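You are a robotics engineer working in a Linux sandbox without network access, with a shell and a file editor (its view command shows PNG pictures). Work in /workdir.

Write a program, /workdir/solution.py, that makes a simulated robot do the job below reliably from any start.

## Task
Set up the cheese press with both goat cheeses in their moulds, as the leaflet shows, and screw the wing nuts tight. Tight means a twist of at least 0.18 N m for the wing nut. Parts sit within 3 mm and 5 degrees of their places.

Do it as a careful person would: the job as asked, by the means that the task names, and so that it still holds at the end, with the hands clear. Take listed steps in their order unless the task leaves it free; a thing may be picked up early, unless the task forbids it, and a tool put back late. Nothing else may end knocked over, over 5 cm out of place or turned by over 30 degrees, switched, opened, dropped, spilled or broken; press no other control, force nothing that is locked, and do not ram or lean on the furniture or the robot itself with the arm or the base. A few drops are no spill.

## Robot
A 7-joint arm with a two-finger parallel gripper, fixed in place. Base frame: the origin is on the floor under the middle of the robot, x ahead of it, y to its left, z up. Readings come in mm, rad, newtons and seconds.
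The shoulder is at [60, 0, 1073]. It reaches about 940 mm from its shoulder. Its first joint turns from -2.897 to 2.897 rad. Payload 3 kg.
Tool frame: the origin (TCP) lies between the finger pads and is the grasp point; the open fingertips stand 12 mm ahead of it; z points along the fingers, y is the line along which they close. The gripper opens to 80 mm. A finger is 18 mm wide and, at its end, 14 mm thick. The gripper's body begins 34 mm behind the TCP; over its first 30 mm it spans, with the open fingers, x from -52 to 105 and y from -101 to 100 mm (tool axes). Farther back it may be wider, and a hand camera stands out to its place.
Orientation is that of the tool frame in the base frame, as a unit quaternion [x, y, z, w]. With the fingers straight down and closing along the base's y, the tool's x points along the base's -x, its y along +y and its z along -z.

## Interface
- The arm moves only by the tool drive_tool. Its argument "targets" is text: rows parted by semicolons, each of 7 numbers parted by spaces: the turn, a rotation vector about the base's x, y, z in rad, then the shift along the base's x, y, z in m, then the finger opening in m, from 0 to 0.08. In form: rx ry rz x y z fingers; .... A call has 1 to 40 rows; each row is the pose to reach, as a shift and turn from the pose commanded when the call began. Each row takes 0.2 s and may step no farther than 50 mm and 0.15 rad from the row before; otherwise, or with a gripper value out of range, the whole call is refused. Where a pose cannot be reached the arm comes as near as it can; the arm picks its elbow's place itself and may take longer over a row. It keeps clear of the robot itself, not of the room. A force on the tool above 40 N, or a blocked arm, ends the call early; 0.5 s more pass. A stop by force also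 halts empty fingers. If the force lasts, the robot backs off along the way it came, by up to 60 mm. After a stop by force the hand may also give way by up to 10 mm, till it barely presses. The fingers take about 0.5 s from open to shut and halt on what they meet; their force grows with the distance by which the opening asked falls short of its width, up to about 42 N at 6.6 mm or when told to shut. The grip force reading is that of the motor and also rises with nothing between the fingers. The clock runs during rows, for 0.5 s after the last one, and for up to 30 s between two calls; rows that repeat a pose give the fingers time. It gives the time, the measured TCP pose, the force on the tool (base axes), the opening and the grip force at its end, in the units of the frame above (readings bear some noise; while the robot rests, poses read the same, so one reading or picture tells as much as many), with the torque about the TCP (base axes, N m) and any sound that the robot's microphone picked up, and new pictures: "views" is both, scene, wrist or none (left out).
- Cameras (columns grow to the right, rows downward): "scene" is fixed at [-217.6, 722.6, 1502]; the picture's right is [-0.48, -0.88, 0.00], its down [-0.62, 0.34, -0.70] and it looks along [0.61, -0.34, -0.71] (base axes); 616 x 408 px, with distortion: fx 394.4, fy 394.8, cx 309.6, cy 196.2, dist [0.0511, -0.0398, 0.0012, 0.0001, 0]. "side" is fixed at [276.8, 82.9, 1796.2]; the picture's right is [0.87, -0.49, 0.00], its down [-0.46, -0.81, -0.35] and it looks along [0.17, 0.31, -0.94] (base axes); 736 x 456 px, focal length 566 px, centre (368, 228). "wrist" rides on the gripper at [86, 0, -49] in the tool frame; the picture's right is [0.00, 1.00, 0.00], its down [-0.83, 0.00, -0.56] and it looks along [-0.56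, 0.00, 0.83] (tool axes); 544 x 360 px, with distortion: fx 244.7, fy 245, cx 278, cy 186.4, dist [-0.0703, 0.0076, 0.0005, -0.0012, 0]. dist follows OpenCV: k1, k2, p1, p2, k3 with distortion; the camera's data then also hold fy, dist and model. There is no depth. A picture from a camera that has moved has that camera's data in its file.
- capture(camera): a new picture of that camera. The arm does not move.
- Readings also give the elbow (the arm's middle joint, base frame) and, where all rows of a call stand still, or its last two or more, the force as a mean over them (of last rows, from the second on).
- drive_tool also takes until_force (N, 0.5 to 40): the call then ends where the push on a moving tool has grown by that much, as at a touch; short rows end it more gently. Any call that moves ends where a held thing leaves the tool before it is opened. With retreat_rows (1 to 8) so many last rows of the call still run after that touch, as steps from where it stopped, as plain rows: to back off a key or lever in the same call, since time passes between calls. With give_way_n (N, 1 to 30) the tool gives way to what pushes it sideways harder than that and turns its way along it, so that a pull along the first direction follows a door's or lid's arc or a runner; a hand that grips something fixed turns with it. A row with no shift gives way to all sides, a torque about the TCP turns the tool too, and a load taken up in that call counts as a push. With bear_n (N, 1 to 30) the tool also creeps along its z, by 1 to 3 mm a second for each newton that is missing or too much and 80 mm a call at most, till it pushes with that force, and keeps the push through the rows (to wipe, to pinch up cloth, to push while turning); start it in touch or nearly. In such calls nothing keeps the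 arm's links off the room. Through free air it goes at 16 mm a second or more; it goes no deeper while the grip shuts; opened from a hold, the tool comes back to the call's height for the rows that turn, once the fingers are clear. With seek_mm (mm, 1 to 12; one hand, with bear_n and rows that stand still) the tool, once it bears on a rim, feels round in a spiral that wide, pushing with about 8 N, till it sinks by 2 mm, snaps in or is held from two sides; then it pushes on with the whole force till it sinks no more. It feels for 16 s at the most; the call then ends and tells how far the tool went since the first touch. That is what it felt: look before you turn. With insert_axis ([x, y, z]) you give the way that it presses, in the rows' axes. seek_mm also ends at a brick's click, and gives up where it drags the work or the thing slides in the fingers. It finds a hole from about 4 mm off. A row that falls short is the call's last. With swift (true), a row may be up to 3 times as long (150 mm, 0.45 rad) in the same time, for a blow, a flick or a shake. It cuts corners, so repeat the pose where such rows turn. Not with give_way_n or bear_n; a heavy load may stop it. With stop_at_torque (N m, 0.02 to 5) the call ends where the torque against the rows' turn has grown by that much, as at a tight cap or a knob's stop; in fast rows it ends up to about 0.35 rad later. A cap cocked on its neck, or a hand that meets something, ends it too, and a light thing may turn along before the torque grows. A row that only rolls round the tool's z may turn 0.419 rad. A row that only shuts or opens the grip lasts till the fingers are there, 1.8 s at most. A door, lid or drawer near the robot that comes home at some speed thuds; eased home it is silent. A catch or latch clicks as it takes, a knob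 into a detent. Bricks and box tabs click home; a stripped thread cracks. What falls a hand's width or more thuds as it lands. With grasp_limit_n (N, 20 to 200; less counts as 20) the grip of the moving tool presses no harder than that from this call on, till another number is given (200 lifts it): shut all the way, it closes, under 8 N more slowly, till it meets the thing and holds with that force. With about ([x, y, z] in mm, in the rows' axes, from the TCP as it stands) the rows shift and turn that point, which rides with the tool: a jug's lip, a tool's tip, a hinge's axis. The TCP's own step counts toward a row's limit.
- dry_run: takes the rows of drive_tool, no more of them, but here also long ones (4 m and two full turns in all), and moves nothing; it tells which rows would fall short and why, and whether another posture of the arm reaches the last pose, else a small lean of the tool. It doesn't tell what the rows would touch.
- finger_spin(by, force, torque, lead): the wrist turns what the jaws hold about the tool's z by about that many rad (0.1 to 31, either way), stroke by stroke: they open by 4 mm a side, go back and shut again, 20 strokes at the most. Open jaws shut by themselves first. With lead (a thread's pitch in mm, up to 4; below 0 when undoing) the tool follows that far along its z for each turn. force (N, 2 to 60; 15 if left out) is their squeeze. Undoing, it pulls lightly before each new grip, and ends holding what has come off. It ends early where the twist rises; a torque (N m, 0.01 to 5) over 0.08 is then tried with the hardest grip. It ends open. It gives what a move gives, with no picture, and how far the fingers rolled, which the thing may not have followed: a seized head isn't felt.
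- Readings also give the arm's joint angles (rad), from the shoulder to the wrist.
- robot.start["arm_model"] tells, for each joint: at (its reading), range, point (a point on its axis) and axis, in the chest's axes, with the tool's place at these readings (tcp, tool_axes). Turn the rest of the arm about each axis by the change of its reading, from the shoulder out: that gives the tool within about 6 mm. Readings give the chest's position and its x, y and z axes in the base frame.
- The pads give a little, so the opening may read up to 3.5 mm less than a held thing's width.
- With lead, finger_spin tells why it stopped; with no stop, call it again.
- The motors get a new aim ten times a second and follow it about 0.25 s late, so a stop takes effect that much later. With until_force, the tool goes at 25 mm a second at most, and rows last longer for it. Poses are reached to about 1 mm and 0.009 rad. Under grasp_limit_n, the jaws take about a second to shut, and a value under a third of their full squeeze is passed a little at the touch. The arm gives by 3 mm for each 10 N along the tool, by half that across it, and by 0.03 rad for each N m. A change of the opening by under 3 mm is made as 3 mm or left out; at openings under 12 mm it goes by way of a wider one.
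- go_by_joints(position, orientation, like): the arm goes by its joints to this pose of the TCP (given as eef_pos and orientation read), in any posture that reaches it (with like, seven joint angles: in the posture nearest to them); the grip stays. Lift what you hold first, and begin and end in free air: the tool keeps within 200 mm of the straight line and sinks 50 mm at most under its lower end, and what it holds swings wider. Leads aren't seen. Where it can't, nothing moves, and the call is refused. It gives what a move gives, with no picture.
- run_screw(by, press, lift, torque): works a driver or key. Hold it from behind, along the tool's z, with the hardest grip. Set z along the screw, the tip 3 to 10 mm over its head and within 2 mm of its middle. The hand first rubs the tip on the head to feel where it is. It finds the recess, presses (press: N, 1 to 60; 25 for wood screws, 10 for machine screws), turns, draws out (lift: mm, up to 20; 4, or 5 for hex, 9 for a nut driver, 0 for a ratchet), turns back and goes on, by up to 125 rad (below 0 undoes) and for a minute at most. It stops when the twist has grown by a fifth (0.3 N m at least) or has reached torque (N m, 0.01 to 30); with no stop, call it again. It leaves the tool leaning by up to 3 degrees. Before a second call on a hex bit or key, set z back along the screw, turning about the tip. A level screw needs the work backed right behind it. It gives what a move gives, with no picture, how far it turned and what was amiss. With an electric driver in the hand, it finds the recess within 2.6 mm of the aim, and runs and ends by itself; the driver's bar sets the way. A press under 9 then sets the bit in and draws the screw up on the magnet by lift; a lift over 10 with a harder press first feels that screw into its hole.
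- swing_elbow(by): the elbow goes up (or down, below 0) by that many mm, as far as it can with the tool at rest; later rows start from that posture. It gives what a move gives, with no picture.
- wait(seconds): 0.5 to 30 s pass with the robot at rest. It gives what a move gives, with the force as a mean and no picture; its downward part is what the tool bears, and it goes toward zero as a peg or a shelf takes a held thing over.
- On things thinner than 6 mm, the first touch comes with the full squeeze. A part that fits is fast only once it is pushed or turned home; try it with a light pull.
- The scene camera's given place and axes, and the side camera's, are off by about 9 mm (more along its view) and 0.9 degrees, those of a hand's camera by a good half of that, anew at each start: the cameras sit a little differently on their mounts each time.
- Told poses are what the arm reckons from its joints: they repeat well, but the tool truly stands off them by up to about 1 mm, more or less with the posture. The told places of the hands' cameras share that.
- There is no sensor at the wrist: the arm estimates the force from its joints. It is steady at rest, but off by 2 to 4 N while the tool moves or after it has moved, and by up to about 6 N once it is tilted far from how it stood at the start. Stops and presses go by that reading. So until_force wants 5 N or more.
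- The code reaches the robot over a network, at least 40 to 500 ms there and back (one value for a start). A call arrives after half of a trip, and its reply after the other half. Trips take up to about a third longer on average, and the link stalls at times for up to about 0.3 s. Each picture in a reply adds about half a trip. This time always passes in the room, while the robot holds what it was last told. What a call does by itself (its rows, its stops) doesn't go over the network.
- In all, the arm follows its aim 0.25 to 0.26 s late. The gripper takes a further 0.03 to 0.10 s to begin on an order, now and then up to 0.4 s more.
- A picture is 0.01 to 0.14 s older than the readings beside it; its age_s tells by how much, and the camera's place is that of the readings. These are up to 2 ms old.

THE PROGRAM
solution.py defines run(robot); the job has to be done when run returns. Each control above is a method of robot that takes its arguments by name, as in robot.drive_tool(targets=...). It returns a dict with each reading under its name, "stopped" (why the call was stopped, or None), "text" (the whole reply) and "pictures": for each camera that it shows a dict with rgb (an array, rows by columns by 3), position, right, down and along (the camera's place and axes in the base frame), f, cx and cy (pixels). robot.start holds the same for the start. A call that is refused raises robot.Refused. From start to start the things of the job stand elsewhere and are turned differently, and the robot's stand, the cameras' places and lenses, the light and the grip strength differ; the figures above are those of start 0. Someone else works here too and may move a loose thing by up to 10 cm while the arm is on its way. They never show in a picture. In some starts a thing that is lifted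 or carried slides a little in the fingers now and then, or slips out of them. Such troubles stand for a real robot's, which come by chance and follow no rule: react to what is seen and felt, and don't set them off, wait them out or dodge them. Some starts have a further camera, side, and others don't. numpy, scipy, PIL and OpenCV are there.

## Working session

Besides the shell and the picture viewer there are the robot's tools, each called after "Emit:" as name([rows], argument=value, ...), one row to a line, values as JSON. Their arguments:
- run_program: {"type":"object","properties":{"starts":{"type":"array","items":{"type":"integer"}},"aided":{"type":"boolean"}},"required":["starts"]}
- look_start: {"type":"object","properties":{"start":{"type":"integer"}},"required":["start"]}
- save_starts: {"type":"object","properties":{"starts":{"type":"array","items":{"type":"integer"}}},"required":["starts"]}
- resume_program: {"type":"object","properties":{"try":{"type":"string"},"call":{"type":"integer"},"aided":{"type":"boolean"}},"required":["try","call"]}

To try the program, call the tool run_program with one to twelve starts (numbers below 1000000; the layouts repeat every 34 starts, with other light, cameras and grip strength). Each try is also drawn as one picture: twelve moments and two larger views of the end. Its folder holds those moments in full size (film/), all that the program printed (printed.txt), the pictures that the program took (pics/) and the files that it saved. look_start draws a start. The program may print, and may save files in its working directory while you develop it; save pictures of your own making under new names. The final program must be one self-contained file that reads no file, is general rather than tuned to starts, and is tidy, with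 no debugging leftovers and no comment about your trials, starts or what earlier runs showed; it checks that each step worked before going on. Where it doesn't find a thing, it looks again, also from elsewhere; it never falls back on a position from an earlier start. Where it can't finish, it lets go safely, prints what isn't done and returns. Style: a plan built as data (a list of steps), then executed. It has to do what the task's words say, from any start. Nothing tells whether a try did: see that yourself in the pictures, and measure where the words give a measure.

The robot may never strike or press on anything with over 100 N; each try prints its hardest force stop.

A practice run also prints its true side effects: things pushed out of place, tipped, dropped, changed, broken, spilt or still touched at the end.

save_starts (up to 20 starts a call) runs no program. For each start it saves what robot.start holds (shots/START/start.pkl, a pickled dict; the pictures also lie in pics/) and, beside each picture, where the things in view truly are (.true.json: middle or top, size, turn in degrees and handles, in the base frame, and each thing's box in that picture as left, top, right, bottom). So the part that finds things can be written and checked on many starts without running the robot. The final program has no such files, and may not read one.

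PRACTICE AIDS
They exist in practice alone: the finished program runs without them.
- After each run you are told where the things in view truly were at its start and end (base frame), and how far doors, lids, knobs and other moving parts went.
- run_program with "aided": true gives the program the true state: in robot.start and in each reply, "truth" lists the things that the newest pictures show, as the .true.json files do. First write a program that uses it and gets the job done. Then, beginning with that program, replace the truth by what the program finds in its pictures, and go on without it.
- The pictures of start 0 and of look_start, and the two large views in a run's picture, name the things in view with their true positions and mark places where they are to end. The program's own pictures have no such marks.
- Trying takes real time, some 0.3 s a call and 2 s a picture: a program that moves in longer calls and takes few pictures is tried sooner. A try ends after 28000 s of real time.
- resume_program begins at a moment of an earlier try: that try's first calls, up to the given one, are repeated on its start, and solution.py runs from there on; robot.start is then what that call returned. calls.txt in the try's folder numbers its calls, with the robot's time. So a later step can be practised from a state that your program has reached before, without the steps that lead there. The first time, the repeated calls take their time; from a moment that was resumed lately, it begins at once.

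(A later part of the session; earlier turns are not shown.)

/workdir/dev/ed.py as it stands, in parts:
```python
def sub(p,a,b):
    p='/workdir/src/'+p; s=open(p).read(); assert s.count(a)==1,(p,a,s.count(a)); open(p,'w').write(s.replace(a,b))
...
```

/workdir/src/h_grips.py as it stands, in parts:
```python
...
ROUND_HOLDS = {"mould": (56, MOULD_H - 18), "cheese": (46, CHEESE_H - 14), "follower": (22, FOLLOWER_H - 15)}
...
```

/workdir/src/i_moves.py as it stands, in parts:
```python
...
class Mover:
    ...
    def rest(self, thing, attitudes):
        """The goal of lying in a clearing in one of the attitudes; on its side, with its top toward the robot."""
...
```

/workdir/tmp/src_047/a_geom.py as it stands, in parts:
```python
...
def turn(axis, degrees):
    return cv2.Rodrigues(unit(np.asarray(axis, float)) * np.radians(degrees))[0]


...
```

```bash
cd /workdir && cat build.sh mkrest.sh && wc -l src/*.py && cat src/k_job.py src/z_run.py
```

```text
#!/bin/bash
cd /workdir; cat src/[a-y]_*.py ${1:-src/z_run.py} > solution.py
#!/bin/bash
cd /workdir; cat src/z_run.py dev/trace.py dev/rest.py > tmp/main.py; ./build.sh tmp/main.py; (cd tmp; python3 -c "import sys; sys.path.insert(0,'..'); import solution"); date -u
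  161 src/a_geom.py
  221 src/b_view.py
   66 src/c_shapes.py
  201 src/d_find.py
  158 src/e_arm.py
  144 src/f_room.py
  230 src/g_bench.py
  102 src/h_grips.py
  295 src/i_moves.py
   88 src/j_screw.py
  173 src/k_job.py
   44 src/z_run.py
 1883 total


# ---------------------------------------------------------------- the job

LEVELS = {"pan": 15.0, "mould": 18.5, "cheese": 23.0, "follower": 57.0, "bar": 97.0, "nut": ROD_TOP - 5}
SPANS = {"pan": 0.0, "mould": SEAT_X, "cheese": SEAT_X, "follower": SEAT_X, "bar": 0.0, "nut": ROD_X}
FILLINGS = ("cheese", "follower")
OFF_CENTRE = {"mould": 1.1, "cheese": 1.6}    # what passes; the follower's play comes on top of the mould's offset


class Job:
    """The steps of setting up the press. Each one checks its result and raises a Setback if it is amiss."""

    def __init__(self, robot):
        self.hand = Hand(robot)
        self.bench = Bench(self.hand)
        self.mover, self.screwer = Mover(self.bench), Screwer(self.bench)
        self.parts, self.tries = {}, Counter()

    def survey(self):
        self.bench.survey()

    def seat(self, kind, side):
        """The place of a part in the press; what goes into a mould follows that mould most of the way."""
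        base = self.bench.base.pose
        seat = Pose(base.R, base((side * SPANS[kind], 0, LEVELS[kind])))
        if kind in FILLINGS:
            seat.p[:2] += 0.7 * (self.parts["mould", side].pose(Z * MOULD_H) - seat.p)[:2]
        return seat

    def goal(self, kind, side):
        spins = (0, 180) if kind in ("pan", "bar") else range(0, 360, 15)
        guide = self.parts["mould", side] if kind in FILLINGS else self.bench.base
        leeway = {"cheese": dict(drop=45.0, press=0.0, force=6.0), "follower": dict(drop=10.0),
                  "nut": dict(slack=2.0, press=0.0)}
        return Goal(lambda: [self.seat(kind, side) @ Pose(turn(Z, spin)) for spin in spins], [guide],
                    **leeway.get(kind, {}))

    def seated(self, thing, side):
        """Whether a part, as last seen, is in its place: a nut anywhere on its rod, a cheese anywhere in its mould.

        The rod and the mould hold these two straighter than the pictures can tell."""
        seat = self.seat(thing.kind, side)
        off = seat.inv()(thing.centre()) - thing.shape.centre
        aside, tilt = np.hypot(*off[:2]), thing.pose.tilt()
        if thing.kind == "nut":
            return aside < 8 and off[2] < 2.5 and tilt < 25
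        if thing.kind == "cheese":
            return aside < 9 and abs(off[2]) < 7
        askew = angle(thing.pose.R[:, 0], seat.R[:, 0]) if thing.kind in ("pan", "bar") else 0
        return aside < 3.5 and abs(off[2]) < 3 and tilt < 7 and min(askew, 180 - askew) < 4

    def spare(self, kind, side):
        """The loose part of that kind to take next: one that has dropped into this place, else the least tried."""
        bench, seat = self.bench, self.seat(kind, side)
        if all(t in self.parts.values() for t in bench.of_kind(kind)):
            bench.complete([kind])
        loose = [t for t in bench.of_kind(kind) if t not in self.parts.values()]
        if not loose:
            raise Setback(f"no {kind} is to be seen")
        for thing in (t for t in loose if not t.quality):
            if np.hypot(*(thing.pose.p - seat.p)[:2]) < 40:
                thing.pose = seat
                bench.inspect(thing)
            if not thing.sure():
                bench.locate(thing)
        return min(loose, key=lambda t: (np.hypot(*(t.centre() - seat.p)[:2]) > 30, self.tries[t],
                                         np.linalg.norm(t.pose.p - self.hand.arm.shoulder)))

    def stages(self, thing):
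        """Goals on the way for a part that can't go straight to its place: turned toward upright, or only moved."""
        tilt = thing.pose.tilt()
        if on_edge(thing):
            yield self.mover.rest(thing, [turn(X, 90), turn(X, -90)])
        elif tilt < (40 if thing.kind == "nut" else 135):
            yield self.mover.rest(thing, [np.eye(3)])
        if thing.kind != "nut" and tilt > 135:
            yield self.mover.rest(thing, [turn(X, 90) @ turn(Z, a) for a in range(0, 360, 30)])
        if thing.kind == "nut" and tilt > 40:
            rolls = (-NUT_ROLL, NUT_ROLL, 180 - NUT_ROLL, 180 + NUT_ROLL)
            yield self.mover.rest(thing, [turn(X, 90) @ turn(Z, roll) for roll in rolls])
        if thing.kind == "nut" and tilt > 150:
            yield self.mover.rest(thing, [turn(X, NUT_SLUMP), turn(X, NUT_SLUMP) @ turn(Z, 180)])
        yield self.mover.rest(thing, [thing.pose.R])

    def place(self, kind, side):
        """Bring a part into its place, unless it is there; after a setback, its twin is tried first."""
        if not self.bench.base.sure():
            self.bench.locate(self.bench.base)
        if kind in FILLINGS and not (("mould", side) in self.parts and self.parts["mould", side].sure()):
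            self.place("mould", side)
        thing = self.parts.pop((kind, side), None) or self.spare(kind, side)
        self.tries[thing] += 1
        for _ in range(6):
            self.bench.locate(thing)
            if self.seated(thing, side):
                break
            if on_edge(thing) and self.mover.shove(thing):
                continue
            final = self.goal(kind, side)
            goal, grip = self.mover.choose(thing, chain([final], self.stages(thing)))
            if goal is None:
                if self.mover.shove(thing):
                    continue
                raise Setback(f"the {kind} lies where the fingers can't take it")
            self.mover.take(thing, grip)
            self.mover.put(goal)
            if goal is final and (self.bench.refit(thing, 3.0, ()) or 0) > 0.5 and self.seated(thing, side):
                break
        else:
            raise Setback(f"the {kind} does not stay in its place")
        self.parts[kind, side] = thing

    def offset(self, kind, side):
        """The shift that would bring a mould or its cheese to the middle of their place, from the latest pictures."""
        bench, thing = self.bench, self.parts[kind, side]
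        thing.pose = self.seat(kind, side)
        fit([thing], bench.views, bench.others(thing), (4, 3, 2, 1.4, 1, 1), level=True)
        return (bench.base.pose(X * side * SEAT_X) - thing.pose.p) * (1, 1, 0)

    def centre(self, side):
        """The cheese's fall leaves it and its mould anywhere within their play; slide them to the middle."""
        for leeway in (0, 0, 0.3, 0.3, 0.6, 1.0):
            self.place("cheese", side)
            shifts = {kind: self.offset(kind, side) for kind in OFF_CENTRE}
            amiss = [kind for kind, shift in shifts.items() if np.linalg.norm(shift) > OFF_CENTRE[kind] + leeway]
            if not amiss:
                return
            self.mover.slide(self.parts[amiss[0], side], shifts[amiss[0]])
        raise Setback(f"the {amiss[0]} does not slide to the middle of its place")

    def gap(self, side):
        """See to it that the nut is on its rod, and tell how far it is above the top of a level bar."""
        self.place("nut", side)
        return self.bench.base.pose.inv()(self.parts["nut", side].pose.p)[2] - LEVELS["bar"] - BAR_H

    def run_down(self, side):
        """Screw a nut down till it meets the bar, but no farther: alone it would only tip the bar."""
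        gap = self.gap(side)
        while gap > 1.5:
            nut = self.parts["nut", side]
            self.screwer.seize(nut)
            stiff = self.screwer.turn(360 * gap / THREAD_PITCH, 18, 0.7)
            self.screwer.release(nut)
            before, gap = gap, self.gap(side)
            if gap > max(1.5, before - 0.7):
                raise Setback("the nut is stiff on its rod" if stiff else "the nut does not go down its rod")

    def tighten(self, side):
        self.run_down(side)
        nut = self.parts["nut", side]
        self.screwer.seize(nut)
        twist = self.screwer.tighten()
        self.screwer.release(nut)
        print(f"The nut took a twist of {twist:.2f} N m.")

    def check(self):
        """Look at the finished press from three sides. The followers' height vouches for the hidden cheeses."""
        bench = self.bench
        views = bench.views = []
        for _ in range(3):
            bench.look_at(bench.base.pose(Z * 80), 220, None, [view.tool() for view in views])
        bench.refit(bench.base, 3.0, ())
        for (kind, side), thing in self.parts.items():
            if kind != "cheese":
                fit([thing], views, bench.others(thing), (3, 2, 1.4, 1, 1), hold=10)
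                shows = support(thing, views, bench.others(thing))[0] > 0.35 and self.seated(thing, side)
                if not (shows or (bench.inspect(thing) and self.seated(thing, side))):
                    raise Setback(f"the {kind} is not in its place")

    def withdraw(self):
        hand = self.hand
        hand.line(hand.pose.shifted(Z * np.clip(self.bench.table_z + 220 - hand.pose.p[2], 1, 100)), 20)


# ---------------------------------------------------------------- the plan

HANDS = {-1: "left", 1: "right"}
PLAN = [
    ("find the press and its parts", Job.survey),
    ("set the pan on the base", Job.place, "pan", 0),
    *[(f"stand the {HANDS[side]} mould in the pan", Job.place, "mould", side) for side in SIDES],
    *[(f"put a cheese into the {HANDS[side]} mould", Job.place, "cheese", side) for side in SIDES],
    *[(f"centre the {HANDS[side]} mould and its cheese", Job.centre, side) for side in SIDES],
    *[(f"put a follower on the {HANDS[side]} cheese", Job.place, "follower", side) for side in SIDES],
    ("lay the bar over the rods", Job.place, "bar", 0),
    *[(f"set a wing nut on the {HANDS[side]} rod", Job.place, "nut", side) for side in SIDES],
    *[(f"run the {HANDS[side]} nut down to the bar", Job.run_down, side) for side in SIDES],
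    *[(f"tighten the {HANDS[side]} nut", Job.tighten, side) for side in reversed(SIDES)],
    ("check the finished press", Job.check),
]
ATTEMPTS = 8


def guarded(robot, what, action, *arguments):
    """Carry out an action, and tell whether it went without a setback."""
    try:
        action(*arguments)
        return True
    except (Setback, robot.Refused) as setback:
        print(f"Trying to {what}: {setback}.")
        return False


def run(robot):
    job = Job(robot)
    for number, (what, action, *arguments) in enumerate(PLAN):
        for _ in range(ATTEMPTS):
            if guarded(robot, what, action, job, *arguments):
                break
            guarded(robot, "free the hand", job.mover.recover)
        else:
            print("Not done:", "; ".join(step[0] for step in PLAN[number:]))
            break
    else:
        print("The press is set up and both nuts are tight.")
    guarded(robot, "lift the hand clear", job.withdraw)
```

```bash
cd /workdir && cat src/i_moves.py && cat tmp/m6.py
```

```text
# ---------------------------------------------------------------- picking up and putting down

class Goal:
    """Where a part is to go.

    seats(): the poses that will do, which follow the guides as these are seen afresh; drop: how far above its seat
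    the part may be let go; slack: how far above it may come to rest; press and force: how far and hard it is pushed."""

    def __init__(self, seats, guides=(), drop=0.0, slack=3.0, press=6.0, force=8.0):
        self.seats, self.guides = seats, guides
        self.drop, self.slack, self.press, self.force = drop, slack, press, force


class Mover:
    """Carries one part at a time."""
    SHIFTS = [(0, 0, 0), (0, 0, 0), (1.5, 0, 0), (-1.5, 0, 0), (0, 1.5, 0), (0, -1.5, 0)]
    BATCH, OVERHANG = 400, 48.0

    def __init__(self, bench):
        self.bench, self.hand = bench, bench.hand
        self.held = self.in_hand = self.width = self.lay = None
        self.askew = False    # whether the held part may sit in the fingers quite otherwise than in_hand tells

    def strain(self, tools, opening, relief):
        """A cost for each tool pose: low where there is room and the joints are free, infinite where it can't be."""
        if len(tools) > self.BATCH:
            halves = tools[:len(tools) // 2], tools[len(tools) // 2:]
            return np.concatenate([self.strain(half, opening, relief) for half in halves])
        costs = np.full(len(tools), np.inf)
        fingers = relief.finger_room(tools, opening) if tools else []
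        fit_for = [i for i, tool in enumerate(tools) if fingers[i] >= 1.5 and tool.R[2, 2] < 0.2]
        if fit_for:
            joints, slack, room = relief.postures(self.hand.arm, [tools[i] for i in fit_for])
            roll_left = np.minimum(joints - self.hand.arm.low, self.hand.arm.high - joints)[:, 6]
            cost = 6 / fingers[fit_for] + 15 / room.clip(1) + 0.35 / slack.clip(0.01, 0.8) + (joints[:, 4] / 1.8) ** 6
            costs[fit_for] = np.where((room >= 4.5) & (slack > 0.03) & (roll_left > 0.3), cost, np.inf)
        return costs

    def landings(self, seats, in_hand, width, relief, drop):
        """The seats open to a part so held, cheapest first, each as its cost, index and tool pose for letting go."""
        tools = [seat @ in_hand.inv() for seat in seats]
        rises = (relief.shortfall(finger_points(tools, width + RELEASE)) + 2).clip(0, drop)
        tools = [tool.shifted(Z * rise) for tool, rise in zip(tools, rises)]
        costs = self.strain(tools, width + RELEASE, relief) + rises / 10
        return [(costs[i], i, tools[i]) for i in np.argsort(costs) if costs[i] < np.inf]

    def choose(self, thing, goals):
        """The first of the goals that can be reached, if any, and the grip that serves best to take the thing there."""
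        around, without = self.bench.relief(), self.bench.relief(thing)
        every = sorted(grips_for(thing, without), key=lambda grip: grip.cost)
        for goal in goals:
            best, choice, seats = np.inf, None, goal.seats()
            grips = [grip for grip in every if seats and not (goal.guides and grip.makeshift)]
            while grips and grips[0].cost + 4 < best:
                batch, grips = grips[:self.BATCH], grips[self.BATCH:]
                costs = self.strain([thing.pose @ g.pose for g in batch], [g.opening for g in batch], around)
                costs += [grip.cost for grip in batch]
                for i in np.argsort(costs)[:100]:
                    if costs[i] + 2 < best:
                        landings = self.landings(seats, batch[i].pose.inv(), batch[i].width, without, goal.drop)
                        if landings and costs[i] + landings[0][0] < best:
                            best, choice = costs[i] + landings[0][0], batch[i]
            if choice:
                return goal, choice
        return None, None

    def escapes(self, thing, relief):
        """Shifts along the ground that are open to a part, each with how easily it could be taken afterward."""
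        points, centre = thing.pose(thing.shape.skin), thing.centre()
        for way in (turn(Z, bearing) @ X for bearing in range(0, 360, 15)):
            ground = relief.heights(points + way * np.arange(0, 70, 10)[:, None, None])[..., 0]
            buried = (ground > points[:, 2] + 4).mean(1)
            shift = way * 10 * (np.argmax(np.r_[buried > buried[0] + 0.02, True]) - 1)
            before, after = (np.hypot(*(p - self.hand.arm.shoulder)[:2]) for p in (centre, centre + shift))
            across = abs(way @ thing.pose.R[:, 2]) > 0.9 or not on_edge(thing)
            if shift @ way > 25 and after <= max(before, 760) and across:
                pinches = [pinch(*(centre + shift - 10 * way)[:2], points[:, 2].min() + 4, yaw, pitch)
                           for yaw in range(0, 360, 20) for pitch in range(-45, 46, 15)]
                yield shift, np.sqrt(np.isfinite(self.strain(pinches, 40, relief)).mean())

    def shoves(self, thing, around, without):
        """Ways to move a part with the shut fingers, as cost, first pose, shift and whether they drag it by its top."""
        points, centre = thing.pose(thing.shape.skin), thing.centre()
        tips = [pinch(*centre[:2], 0, yaw, pitch) for yaw in range(0, 360, 15) for pitch in (0, -15, -25, 20, 35, 50)]
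        for (shift, ease), ahead in product(self.escapes(thing, without), (None, 0, 8, 16)):
            way, drag = unit(shift), ahead is not None
            in_line = points[np.abs((points - centre) @ np.cross(Z, way)) < 14]
            behind = ((in_line - centre) @ way).min(initial=0) - 22
            tools = [tip.shifted(way * (ahead if drag else behind)) for tip in tips]
            fingers = finger_points(tools, 0)
            lowest = np.max([without.shortfall(fingers + shift * t) for t in np.linspace(0, 1, 7)], axis=0) + 3
            if drag:
                heights = around.shortfall(fingers) + 2
                fit_for = (heights > lowest + 2) & (thing.kind != "cheese")
            else:
                heights, fit_for = lowest, (lowest < points[:, 2].max() - 5) & (not on_edge(thing))
            tools = [tool.shifted(Z * height) for tool, height, ok in zip(tools, heights, fit_for) if ok]
            costs = self.strain(tools, 0, around) + self.strain([tool.shifted(shift) for tool in tools], 0, without)
            for tool, cost in zip(tools, costs):
                cost += (10 + ahead / 2 if drag else (tool.p[2] - centre[2]) / 3) - 60 * ease
                yield cost, tool, shift, drag

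    def shove(self, thing):
        """Move a part to where the fingers have more room, or tip over a bar on edge; tell if there was a way."""
        hand, bench = self.hand, self.bench
        around = bench.relief()
        cost, tool, shift, drag = min(self.shoves(thing, around, bench.relief(thing)), key=lambda way: way[0],
                                      default=[np.inf] * 4)
        if cost == np.inf:
            return False
        print(f"Moving the {thing.kind} to where it can be taken.")
        bench.go(Pose(tool.R, (*tool.p[:2], thing.pose(thing.shape.skin)[:, 2].max() + 35)), around, opening=0.0)
        bench.review(thing)
        if not hand.line(tool, 8, until_force=8):
            if drag:
                hand.line(tool.shifted(-Z * 9), 0.6, until_force=6)
                hand.line(hand.pose.shifted(-Z * 2.5), 0.5)
            hand.line(hand.pose.shifted(shift), 4, until_force=12)
        way = unit(shift)
        thing.pose = thing.pose.shifted(way * max((hand.pose.p - tool.p) @ way - 10, 0))
        hand.line(hand.pose.shifted(Z * 4 if drag else -way * 4), settle=0)
        hand.line(hand.pose.shifted(Z * 45), 12)
        return True

    def slide(self, thing, shift):
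        """Move a seated mould or cheese a little, with the fingertips resting lightly on its rim or its top."""
        hand, relief = self.hand, self.bench.relief()
        height, opening, give = (MOULD_H, 40.0, 0.5) if thing.kind == "mould" else (CHEESE_H, 0.0, 0.0)
        x, y, top = thing.pose(Z * height) - shift / 2
        tools = [pinch(x, y, top + 4, yaw, pitch) for yaw in range(0, 360, 15) for pitch in range(-30, 31, 10)]
        costs = self.strain(tools, opening, relief) + [(angle(tool.R[:, 2], -Z) / 12) ** 2 for tool in tools]
        if costs.min() == np.inf:
            raise Setback(f"the fingers can't reach the top of the {thing.kind}")
        tool = tools[costs.argmin()]
        self.bench.go(tool.shifted(Z * 35), relief, opening=opening)
        if not hand.line(tool, 8, until_force=6):
            hand.line(tool.shifted(-Z * 9), 0.4, until_force=5)
            hand.line(hand.pose.shifted(-Z * 1.2), 0.4)
            hand.line(hand.pose.shifted(shift + give * unit(shift)), 1.0, until_force=8)
        hand.line(hand.pose.shifted(Z * 45), 10)

    def rest(self, thing, attitudes):
        """The goal of lying in a clearing in one of the attitudes; on its side, with its top toward the robot."""
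        relief, seats = self.bench.relief(thing), []
        for spot, R, yaw in product(self.bench.clearings(thing, relief), attitudes, range(-60, 121, 30)):
            R = turn(Z, self.hand.arm.azimuth(spot) + 180 - heading(R[:, 2]) + yaw) @ R
            seat = Pose(R, spot - np.r_[(R @ thing.shape.centre)[:2], (thing.shape.corners @ R[2]).min()])
            enough = len(seats) >= max(36, 7 * len(attitudes))
            if not enough and relief.heights(seat(thing.shape.skin)).max() < spot[2] + 2.5:
                seats.append(seat)
        return Goal(lambda: seats, drop=8.0, slack=8.0)

    def take(self, thing, grip):
        """Pick the thing up. Fingertips that have to be just over the ground feel for it first."""
        hand, bench = self.hand, self.bench
        tool = thing.pose @ grip.pose
        rise = thing.pose(thing.shape.corners)[:, 2].max() + 14 - finger_points([tool], grip.opening)[..., 2].min()
        bench.go(tool.shifted(Z * rise), opening=grip.opening)
        bench.review(thing)
        tool = thing.pose @ grip.pose
        low = bench.relief(thing).shortfall(finger_points([tool], grip.opening))[0] > -2.5
        above, short = tool.shifted(Z * (rise - 3)), tool.shifted(Z * 2 * low)
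        stopped = hand.drive(between(hand.pose, above, 10) + between(above, short, 10) + [short], until_force=8)
        bench.views = []
        if low and not stopped:
            hand.line(tool.shifted(-Z * 5), 0.35, until_force=6)
            touch = hand.pose.p[2]
            for _ in range(3):
                if hand.pose.p[2] < touch + 0.35:
                    hand.line(Pose(tool.R, (*tool.p[:2], hand.pose.p[2] + 0.7)))
        if hand.pose.p[2] > tool.p[2] + 3:
            raise Setback(f"the fingers met something on their way down to the {thing.kind}")
        self.squeeze(thing.kind, grip.width)
        self.askew = not -4.5 < hand.width - grip.width < 2.5
        if hand.width < 1 or (self.askew and not grip.makeshift):
            raise Setback(f"the fingers closed to {hand.width:.0f} mm on the {thing.kind}, not to {grip.width:.0f} mm")
        self.held, self.width, self.in_hand, self.lay = thing, hand.width, hand.pose.inv() @ thing.pose, thing.pose.R
        bench.things.remove(thing)
        stopped = hand.line(hand.pose.shifted(Z * 20), 6)
        if stopped or not self.holding():
            raise Setback(f"the {thing.kind} did not come up as it was held")

    def squeeze(self, kind, width):
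        """Soft cheese is held with a few newtons, the thin mould with half the force."""
        if kind != "cheese":
            self.hand.grip(0, grasp_limit_n=20 if kind == "mould" else 200)
            return
        for short in (2.3, 3.0):
            self.hand.drive([self.hand.pose] * 4, [width + 4] + [width - short] * 3)
            if self.hand.reply["gripper_force"] > 2.5:
                return
        raise Setback("the fingers feel no cheese between them")

    def gripping(self):
        return self.hand.reply["gripper_force"] > 1 and self.hand.width > 1

    def holding(self):
        """Whether the part is between the fingers, and by the faces at which it was taken."""
        return self.gripping() and self.hand.width > self.width - 5

    def examine(self):
        """See from the latest picture how the held part sits in the fingers, where it may have slid."""
        thing, views = self.held, [self.hand.look()]
        thing.pose = expected = self.hand.pose @ self.in_hand
        fit([thing], views, (), (3, 2, 1.4, 1, 1), hold=8)
        best = support(thing, views)[0]
        for x, z, pitch in np.ndindex(3, 4, 3):
            if best < 0.62:
                slid = self.hand.pose @ Pose(turn(Y, 12 * pitch - 12), (6 * x - 6, 0, 5 * z - 5)) @ self.hand.pose.inv()
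                trial = Thing(thing.kind, slid @ expected)
                fit([trial], views, (), (5, 4, 3, 2, 1.4, 1, 1), hold=2)
                share = support(trial, views)[0]
                if share > best + 0.05:
                    thing.pose, best = trial.pose, share
        self.askew = best < 0.4 or not self.holding()
        if self.askew:
            raise Setback(f"the {thing.kind} has slipped in the fingers")
        self.in_hand = self.hand.pose.inv() @ thing.pose

    def carry(self, goal, clearance):
        """Bring the held part over the best of the goal's seats; tell which that is, and the tool's pose there."""
        relief, load = self.bench.relief(), self.in_hand(self.held.shape.points)
        if self.askew:
            load = np.vstack([load, -BALL * self.OVERHANG])
        for _, index, tool in self.landings(goal.seats(), self.in_hand, self.width, relief, goal.drop)[:8]:
            hover = tool.shifted(Z * (max(relief.shortfall(tool(load), 4), 0) + clearance))
            if route(self.hand, hover, relief, load):
                self.bench.go(hover, relief, load)
                return index, tool
        raise Setback(f"the {self.held.kind} can't be put down as it is held")

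    def put(self, goal):
        """Lower the held part onto its seat, trying anew where it sticks, and let it go."""
        hand, bench, thing = self.hand, self.bench, self.held
        index, _ = self.carry(goal, 8)
        for shift in self.SHIFTS:
            self.examine()
            for guide in goal.guides:
                bench.review(guide, 20, [thing])
            seat = goal.seats()[index]
            landings = self.landings([seat], self.in_hand, self.width, bench.relief(), goal.drop)
            if not landings:
                raise Setback(f"the {thing.kind} can't be put down as it now sits in the fingers")
            tool = landings[0][2].shifted(np.array(shift))
            above = tool.shifted(Z * max(hand.pose.p[2] - tool.p[2], 3))
            near, home = tool.shifted(Z * 5), tool.shifted(-Z * goal.press)
            hand.line(above, 8, settle=0)
            hand.drive(between(above, near, 8) + between(near, home, 1.2), until_force=goal.force)
            if goal.slack < hand.pose.p[2] - tool.p[2] < 6 and self.holding():
                hand.line(home, 0.6, until_force=goal.force + 4)
            if hand.pose.p[2] - tool.p[2] < goal.slack:
                return self.let_go(seat)
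            if not self.holding():
                raise Setback(f"the {thing.kind} left the fingers short of its place")
            print(f"The {thing.kind} stuck {hand.pose.p[2] - tool.p[2]:.0f} mm above its place.")
            hand.line(above, 8, views="wrist")
            bench.views = [hand.look()]
        for guide in goal.guides:
            guide.quality = min(guide.quality, Thing.DOUBTFUL)
        raise Setback(f"the {thing.kind} does not go down into its place")

    def let_go(self, seat):
        hand, thing = self.hand, self.held
        hand.grip(self.width + RELEASE + 2)
        thing.pose, self.held = seat, None
        self.bench.things.append(thing)
        hand.line(hand.pose.shifted(Z * 45), 12, views="wrist")
        self.bench.views = [hand.look()]

    def set_aside(self):
        """Lower the held part till it touches: in a clearing or, if none can be reached, where it is."""
        hand = self.hand
        try:
            self.carry(self.rest(self.held, [self.lay, (hand.pose @ self.in_hand).R]), 25)
        except Setback as setback:
            print(f"While setting it aside: {setback}.")
        if self.gripping():
            lowest = np.vstack([finger_points([hand.pose], hand.width)[0], hand.pose(BODY_SKIN)])[:, 2].min()
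            hand.line(hand.pose.shifted(Z * (self.bench.table_z + 2 - lowest)), 1.0, until_force=7)

    def recover(self):
        """After a setback, set down what is still held and bring the empty hand up."""
        hand, thing = self.hand, self.held
        try:
            if thing and self.gripping():
                self.set_aside()
        finally:
            if thing:
                thing.pose, thing.quality, self.held = hand.pose @ self.in_hand, 0.0, None
                thing.pose.p[2] = self.bench.table_z
                self.bench.things.append(thing)
            hand.grip(max(hand.width + RELEASE, 30))
        hand.line(hand.pose.shifted(Z * np.clip(self.bench.table_z + 150 - hand.pose.p[2], 1, 60)), 12)
import sys; sys.path.insert(0,'/workdir/tmp')
from m5 import *
d='042_start148'; n=int(re.search(r'STEP put a follower on the right.* call (\d+)',open(f'/workdir/runs/{d}/log.txt').read())[1])
job=state(d,n); b,m=job.bench,job.mover; t=[x for x in b.of_kind('follower') if x not in job.parts.values()][0]; rel=b.relief(t)
print('base',b.base.pose.p,S.heading(b.base.pose.R[:,0]),[(x.kind,b.base.pose.inv()(x.centre())) for x in b.things if x.kind in('nut','leaflet','curd board')])
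R=b.base.pose.R@turn(Z,136)@turn(X,112); t.pose=settle(t,R,b.base.pose((252,0,0))[:2],rel,False)
for i in range(4):
    goals=list(S.chain([job.goal('follower',1)],job.stages(t))); g,grip=m.choose(t,goals)
    print(i,'goal',goals.index(g),'uv',b.base.pose.inv()(t.centre()),'top heading rel. to robot',(S.heading(t.pose.R[:,2])-m.hand.arm.azimuth(t.centre()))%360,'tilt',t.pose.tilt(),'lean',S.angle((t.pose@grip.pose).R[:,2],-Z))
    if g.guides: break
    seats=g.seats(); t.pose=seats[m.landings(seats,grip.pose.inv(),grip.width,rel,g.drop)[0][1]]
```

```bash
cd /workdir && cat src/h_grips.py && cat dev/ed.py dev/judge.py
```

```text
# ---------------------------------------------------------------- ways to hold the parts

# the width of a round part where it is held, and the height of the fingertips over its foot
ROUND_HOLDS = {"mould": (56, MOULD_H - 18), "cheese": (46, CHEESE_H - 14), "follower": (22, FOLLOWER_H - 15)}


class Grip:
    """The tool's pose in a part's frame, the width that it holds there, and how little it is liked.

    A makeshift grip only serves to bring the part to where it can be taken better."""

    def __init__(self, pose, width, cost=0.0, gap=7.0, makeshift=False):
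        self.pose, self.width, self.cost, self.opening, self.makeshift = pose, width, cost, width + 2 * gap, makeshift


def pinch(x, y, tips, yaw, pitch):
    """Fingers from above, leaning by pitch about the line on which they close, with their lowest corner at tips."""
    R, lean = turn(Z, yaw) @ DOWN @ turn(Y, pitch), np.radians(pitch)
    return Pose(R, (x, y, tips + 7 * np.cos(lean) + 9 * abs(np.sin(lean))) - 5 * R[:, 2])


def grips_for(thing, relief):
    if thing.kind == "nut":
        return [grip for yaw in range(0, 360, 15) for grip in nut_grips(thing, relief, yaw)]
    if thing.kind == "pan":
        return [Grip(pinch(x, side * 38, 6, yaw, pitch), 2, (pitch / 15) ** 2 + abs(x) / 3, gap) for x in (0, -4, 4)
                for side in SIDES for yaw in (0, 180) for pitch in range(-40, 41, 10) for gap in (6, 3.5)]
    if thing.kind == "bar":
        return list(edge_grips() if on_edge(thing) else bar_grips())
    width, tips = ROUND_HOLDS[thing.kind]
    if 40 < thing.pose.tilt() < 135:
        yaws = heading(thing.pose.R[2]) + np.array([0, 180])
        return [Grip(pinch(0, 0, tips - 3, yaw, pitch), width) for yaw in yaws for pitch in range(-180, 180, 5)]
    standing = Pose() if thing.pose.tilt() < 90 else thing.pose.inv() @ thing.reversed()
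    return [Grip(standing @ pinch(0, 0, tips, yaw, pitch), width, (pitch / 18) ** 2 + 7 / gap, gap)
            for yaw in range(0, 360, 15) for pitch in range(-60, 61, 10) for gap in (7, 3.5)]


def on_edge(thing):
    return thing.kind == "bar" and thing.pose.tilt() > 60


def bar_grips():
    """Pinches across the bar, also shallow ones, and askew ones that take it by two opposite edges."""
    rolls = [0] + [side * roll for side in SIDES for roll in np.r_[5:30:5, 30:51:2.5]]
    for roll, depth, x, side, pitch in product(rolls, (11, 9, 7, 5.5, 4), range(-105, 106, 15), SIDES,
                                               (0, -10, 10, -20, 20, -35, 35)):
        cos, sin = np.cos(np.radians(roll)), abs(np.sin(np.radians(roll)))
        bitten = depth - abs(pitch) / 14
        if bitten > 3.9:
            tool = pinch(x * side, 0, BAR_H / 2 * cos - 15 * sin - depth, 90 + 90 * side, pitch)
            tool = Pose(turn(X, roll), Z * BAR_H / 2) @ tool
            cost = (pitch / 15) ** 2 + (roll / 10) ** 2 + abs(x - 15) / 20 + 200 / bitten ** 2
            for gap in (7, 4.5):
                yield Grip(tool, 30 * cos + BAR_H * sin, cost + 7 / gap, gap, abs(roll) > 10 or abs(x) > 70)


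def edge_grips():
    """Pinches by the broad faces of a bar that is on edge, to bring it to where it can be tipped over."""
    for side, askew, depth, x, yaw, pitch in product(SIDES, (0, -12, 12, -24, 24), (16, 10), range(-90, 91, 15),
                                                     (0, 180), (0, -15, 15, -30, 30)):
        tool = Pose(turn(X, 90 * side + askew), Z * BAR_H / 2) @ pinch(x, 0, 15 - depth, yaw, pitch)
        cost = (pitch / 15) ** 2 + (askew / 10) ** 2 + abs(x) / 15 + 200 / depth ** 2
        yield Grip(tool, BAR_H, cost, 6 + abs(askew) / 4, True)


def bite(tools, points):
    """How closing jaws meet the points, for each tool pose: the middle and the width of what they hold, how far
    within its pad the weaker contact lies, and a cost for contacts that are askew, pointed or off the pads' middle."""
    x, y, z = np.moveaxis(placed(points, [tool.inv() for tool in tools]), -1, 0)
    depth = np.minimum(9 - np.abs(x), 12 - z)
    fronts = np.array([np.where(depth > -1, side * y, -99) for side in SIDES])
    reach = fronts.max(-1)
    touched = (fronts > reach[..., None] - 0.8) & (depth > 0)
    low, high = (sign * np.where(touched, sign * np.array([x, z])[:, None], 99).min(-1) for sign in (1, -1))
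    width = reach.sum(0)
    askew = np.degrees(np.arctan2(np.linalg.norm((low.max(1) - high.min(1)).clip(0), axis=0), width))
    cost = (askew / 12) ** 2 + 4 / (2 + (high - low)[0].max(0).clip(0)) + np.abs(high + low)[0].max(0) / 16
    return (reach[1] - reach[0]) / 2, width, np.where(touched, depth, 0).max(-1).min(0) * (askew < 24), cost


def nut_grips(nut, relief, yaw):
    """Level pinches of a nut as it lies, at that yaw to its wings and as low as the ground lets the fingers go.

    Only those across both wing tips, or across the boss of an upright nut, can set it on a rod."""
    points, bearing = nut.pose(nut.shape.points), heading(nut.pose.R[:, 0]) + yaw
    ways = list(product(range(-16, 17, 4), (0, 7, 12, 17), (0, -5, 5, -15, 15, -25, 25, -35, 35, -45, 45)))
    tools = [pinch(*(nut.centre() + turn(Z, bearing) @ X * along)[:2], points[:, 2].min() + lift, bearing, pitch)
             for along, lift, pitch in ways]
    middles, widths, holds, _ = bite(tools, points)
    keep = np.flatnonzero(holds > 2)
    tools = [tools[i] @ Pose(p=Y * middles[i]) for i in keep]
    for gap in (10.0, 6.0, 3.0) if tools else ():
        swept = np.concatenate([finger_points(tools, widths[keep] + 2 * g) for g in (0, gap / 2, gap)], 1)
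        raised = [tool.shifted(Z * rise) for tool, rise in zip(tools, (relief.shortfall(swept) + 1.2).clip(0))]
        for i, tool, _, width, hold, cost in zip(keep, raised, *bite(raised, points)):
            pitch = ways[i][2]
            if hold > min(2 + 0.07 * abs(pitch), 3.2) and width > widths[i] - 2:
                proper = width > 40 if yaw % 180 == 90 else yaw % 180 == 0 and width > 17 and nut.pose.tilt() < 25
                yield Grip(nut.pose.inv() @ tool, width, cost + 8 / hold + (pitch / 45) ** 2 + 3 / gap, gap, not proper)
def sub(p,a,b):
    p='/workdir/src/'+p; s=open(p).read(); assert s.count(a)==1,(p,a,s.count(a)); open(p,'w').write(s.replace(a,b))
def block(p,a,b,new):
    p='/workdir/src/'+p; s=open(p).read(); i=s.index(a); j=s.index(b,i) if b else len(s); open(p,'w').write(s[:i]+new+s[j:])
import numpy as np,sys
def judge(txt):
    """rows: base x y heading | pan | moulds(2) | cheeses(2) | followers(2) | bar | nuts(2)"""
    R=[]
    for line in txt.strip().splitlines():
        name,rest=line.split(':'); v=np.array(rest.split(),float); a=np.radians(v[2]); P=v[3:].reshape(-1,2)
        b=(v[:2]+P[-1]+P[-2])/3
        u=np.array([np.cos(a),np.sin(a)]); n=P[-1]-P[-2]; n/=np.linalg.norm(n); n*=np.sign(n@u); u=(u+2*n)/np.linalg.norm(u+2*n); w=np.array([-u[1],u[0]])
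        E=np.array([min([[(p-b)@u-s,(p-b)@w] for s in (0,42,-42,102,-102)],key=np.linalg.norm) for p in P]); R.append(E)
        print(name,'max %.1f'%np.linalg.norm(E,axis=1).max(),np.round(np.linalg.norm(E,axis=1),1))
    R=np.array(R)
    for k,s in dict(pan=[0],mould=[1,2],cheese=[3,4],follower=[5,6],bar=[7]).items():
        e=R[:,s].reshape(-1,2); print(k,'mean',e.mean(0).round(2),'sd',e.std(0).round(2))
    return R
```

```bash
cd /workdir && python3 - <<'E'
import sys; sys.path.insert(0,'dev')
from ed import *
sub('k_job.py','''        if thing.kind != "nut" and tilt > 135:
            yield self.mover.rest(thing, [turn(X, 90) @ turn(Z, a) for a in range(0, 360, 30)])
''','''        if thing.kind in ROUND_HOLDS and tilt > 40 or thing.kind == "pan" and tilt > 135:
            lean = 90 if tilt > 135 else 30
            yield self.mover.rest(thing, [turn(X, lean) @ turn(Z, a) for a in range(0, 360, 30)])
''')
E
./mkrest.sh; time python3 tmp/m6.py; cat tmp/m5.py
```

```text
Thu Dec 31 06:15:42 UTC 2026
base [379. 552. 740.] -42.65199825839306 [('leaflet', array([ 29., 267., 134.])), ('nut', array([353., 137.,   8.])), ('nut', array([ 396., -101.,    9.])), ('curd board', array([258.,  12.,   4.]))]
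0 goal 2 uv [252.  -0.  26.] top heading rel. to robot 326.2122386616906 tilt 112.07511005399498 lean 42.07511005399643
1 goal 0 uv [240.  -0.  36.] top heading rel. to robot 120.00000000000006 tilt 29.999999999999993 lean 29.999999999999993
# coverage of dropped bars / pans / moulds anywhere on their way
import sys; sys.path.insert(0,'/workdir/tmp')
from m2 import *
np.set_printoptions(precision=0,suppress=True,linewidth=200)
import glob,re
def settle(t,R,xy,rel,free=True):
    best=None
    for pitch in (range(-36,37,2) if free else [0]):
        for roll in ((-10,-5,0,5,10) if free else [0]):
            R2=turn(Z,S.heading(R[:,0]))@turn(Y,pitch)@turn(X,roll)@turn(Z,-S.heading(R[:,0]))@R
            p=Pose(R2,np.r_[xy,740]-R2@t.shape.centre); p.p[2]+=rel.shortfall(p(t.shape.points),0); h=p(t.shape.centre)[2]
            if best is None or h<best[0]-0.05: best=h,p
    return best[1]
def solve(job,t,side):
    b,m=job.bench,job.mover; out=[]; rel=b.relief(t)
    def shove():
        c,tool,sh,drag=min(m.shoves(t,b.relief(),rel),key=lambda w:w[0],default=[np.inf]*4)
        if c==np.inf: return False
        if S.on_edge(t): out.append('tip'); t.pose=settle(t,turn(Z,S.heading(t.pose.R[:,0])),(t.centre()+S.unit(sh)*22)[:2],rel)
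        else: out.append('drag' if drag else 'push'); t.pose=t.pose.shifted(sh*0.85); t.pose.p[2]+=rel.shortfall(t.pose(t.shape.points),0)
        return True
    for _ in range(7):
        if S.on_edge(t) and shove(): continue
        g,grip=m.choose(t,S.chain([job.goal(t.kind,side)],job.stages(t)))
        if g and g.guides: return out+['final']
        if g:
            seats=g.seats(); t.pose=seats[m.landings(seats,grip.pose.inv(),grip.width,rel,g.drop)[0][1]]; out.append('rest')
        elif not shove(): return out+['STUCK']
    return out+['LOOP']
if __name__=='__main__':
  if sys.argv[1]=='186':
    job=state('048_start186',147); t=job.bench.of_kind('bar')[0]; t0=time.time(); print(solve(job,t,0),time.time()-t0); sys.exit()
  rng=np.random.default_rng(int(sys.argv[1])); kind=sys.argv[2]
  for trial in range(int(sys.argv[3])):
    d=rng.choice(sorted(glob.glob('/workdir/runs/04[25]_start*'))).split('/')[-1]
    what={'bar':'lay the bar','pan':'set the pan','mould':'stand the right mould','nut':'set a wing nut on the left','follower':'put a follower on the right','cheese':'put a cheese into the right'}[kind]
    n=int(re.search('STEP '+what+r'.* call (\d+)',open(f'/workdir/runs/{d}/log.txt').read())[1])
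    job=state(d,n); b=job.bench
    t=[x for x in b.of_kind(kind) if x not in job.parts.values()][0]; rel=b.relief(t); start=t.pose
    for _ in range(200):
        f=rng.uniform(0,1)**1.5; xy=(t.centre()*(1-f)+b.base.pose.p*f)[:2]+rng.normal(0,22,2)
        yaw=S.heading(start.R[:,0])+rng.normal(0,30) if kind in('bar','pan') else rng.uniform(0,360)
        R=turn(Z,yaw)@{'bar':[np.eye(3),turn(X,90)],'pan':[np.eye(3)]*2,'mould':[np.eye(3),turn(X,90)],'cheese':[np.eye(3),turn(X,90)],'follower':[np.eye(3),turn(X,112)],'nut':[turn(X,90)@turn(Z,17.8),turn(X,123)]}[kind][rng.choice(2)]
        p=settle(t,R,xy,rel,kind in('bar','pan'))
        if p(t.shape.points)[:,2].min()<757 and p(t.shape.centre)[2]<790: break
    t.pose=p; t0=time.time(); uv=b.base.pose.inv()(t.centre())
    print(d[4:],kind,uv,'yaw%.0f tilt%.0f'%(S.heading(b.base.pose.R.T@p.R[:,0]),p.tilt()),*solve(job,t,1 if kind not in('bar','pan') else 0),'%.0fs'%(time.time()-t0),flush=True)
real	0m3.414s
user	0m3.478s
sys	0m0.236s
```

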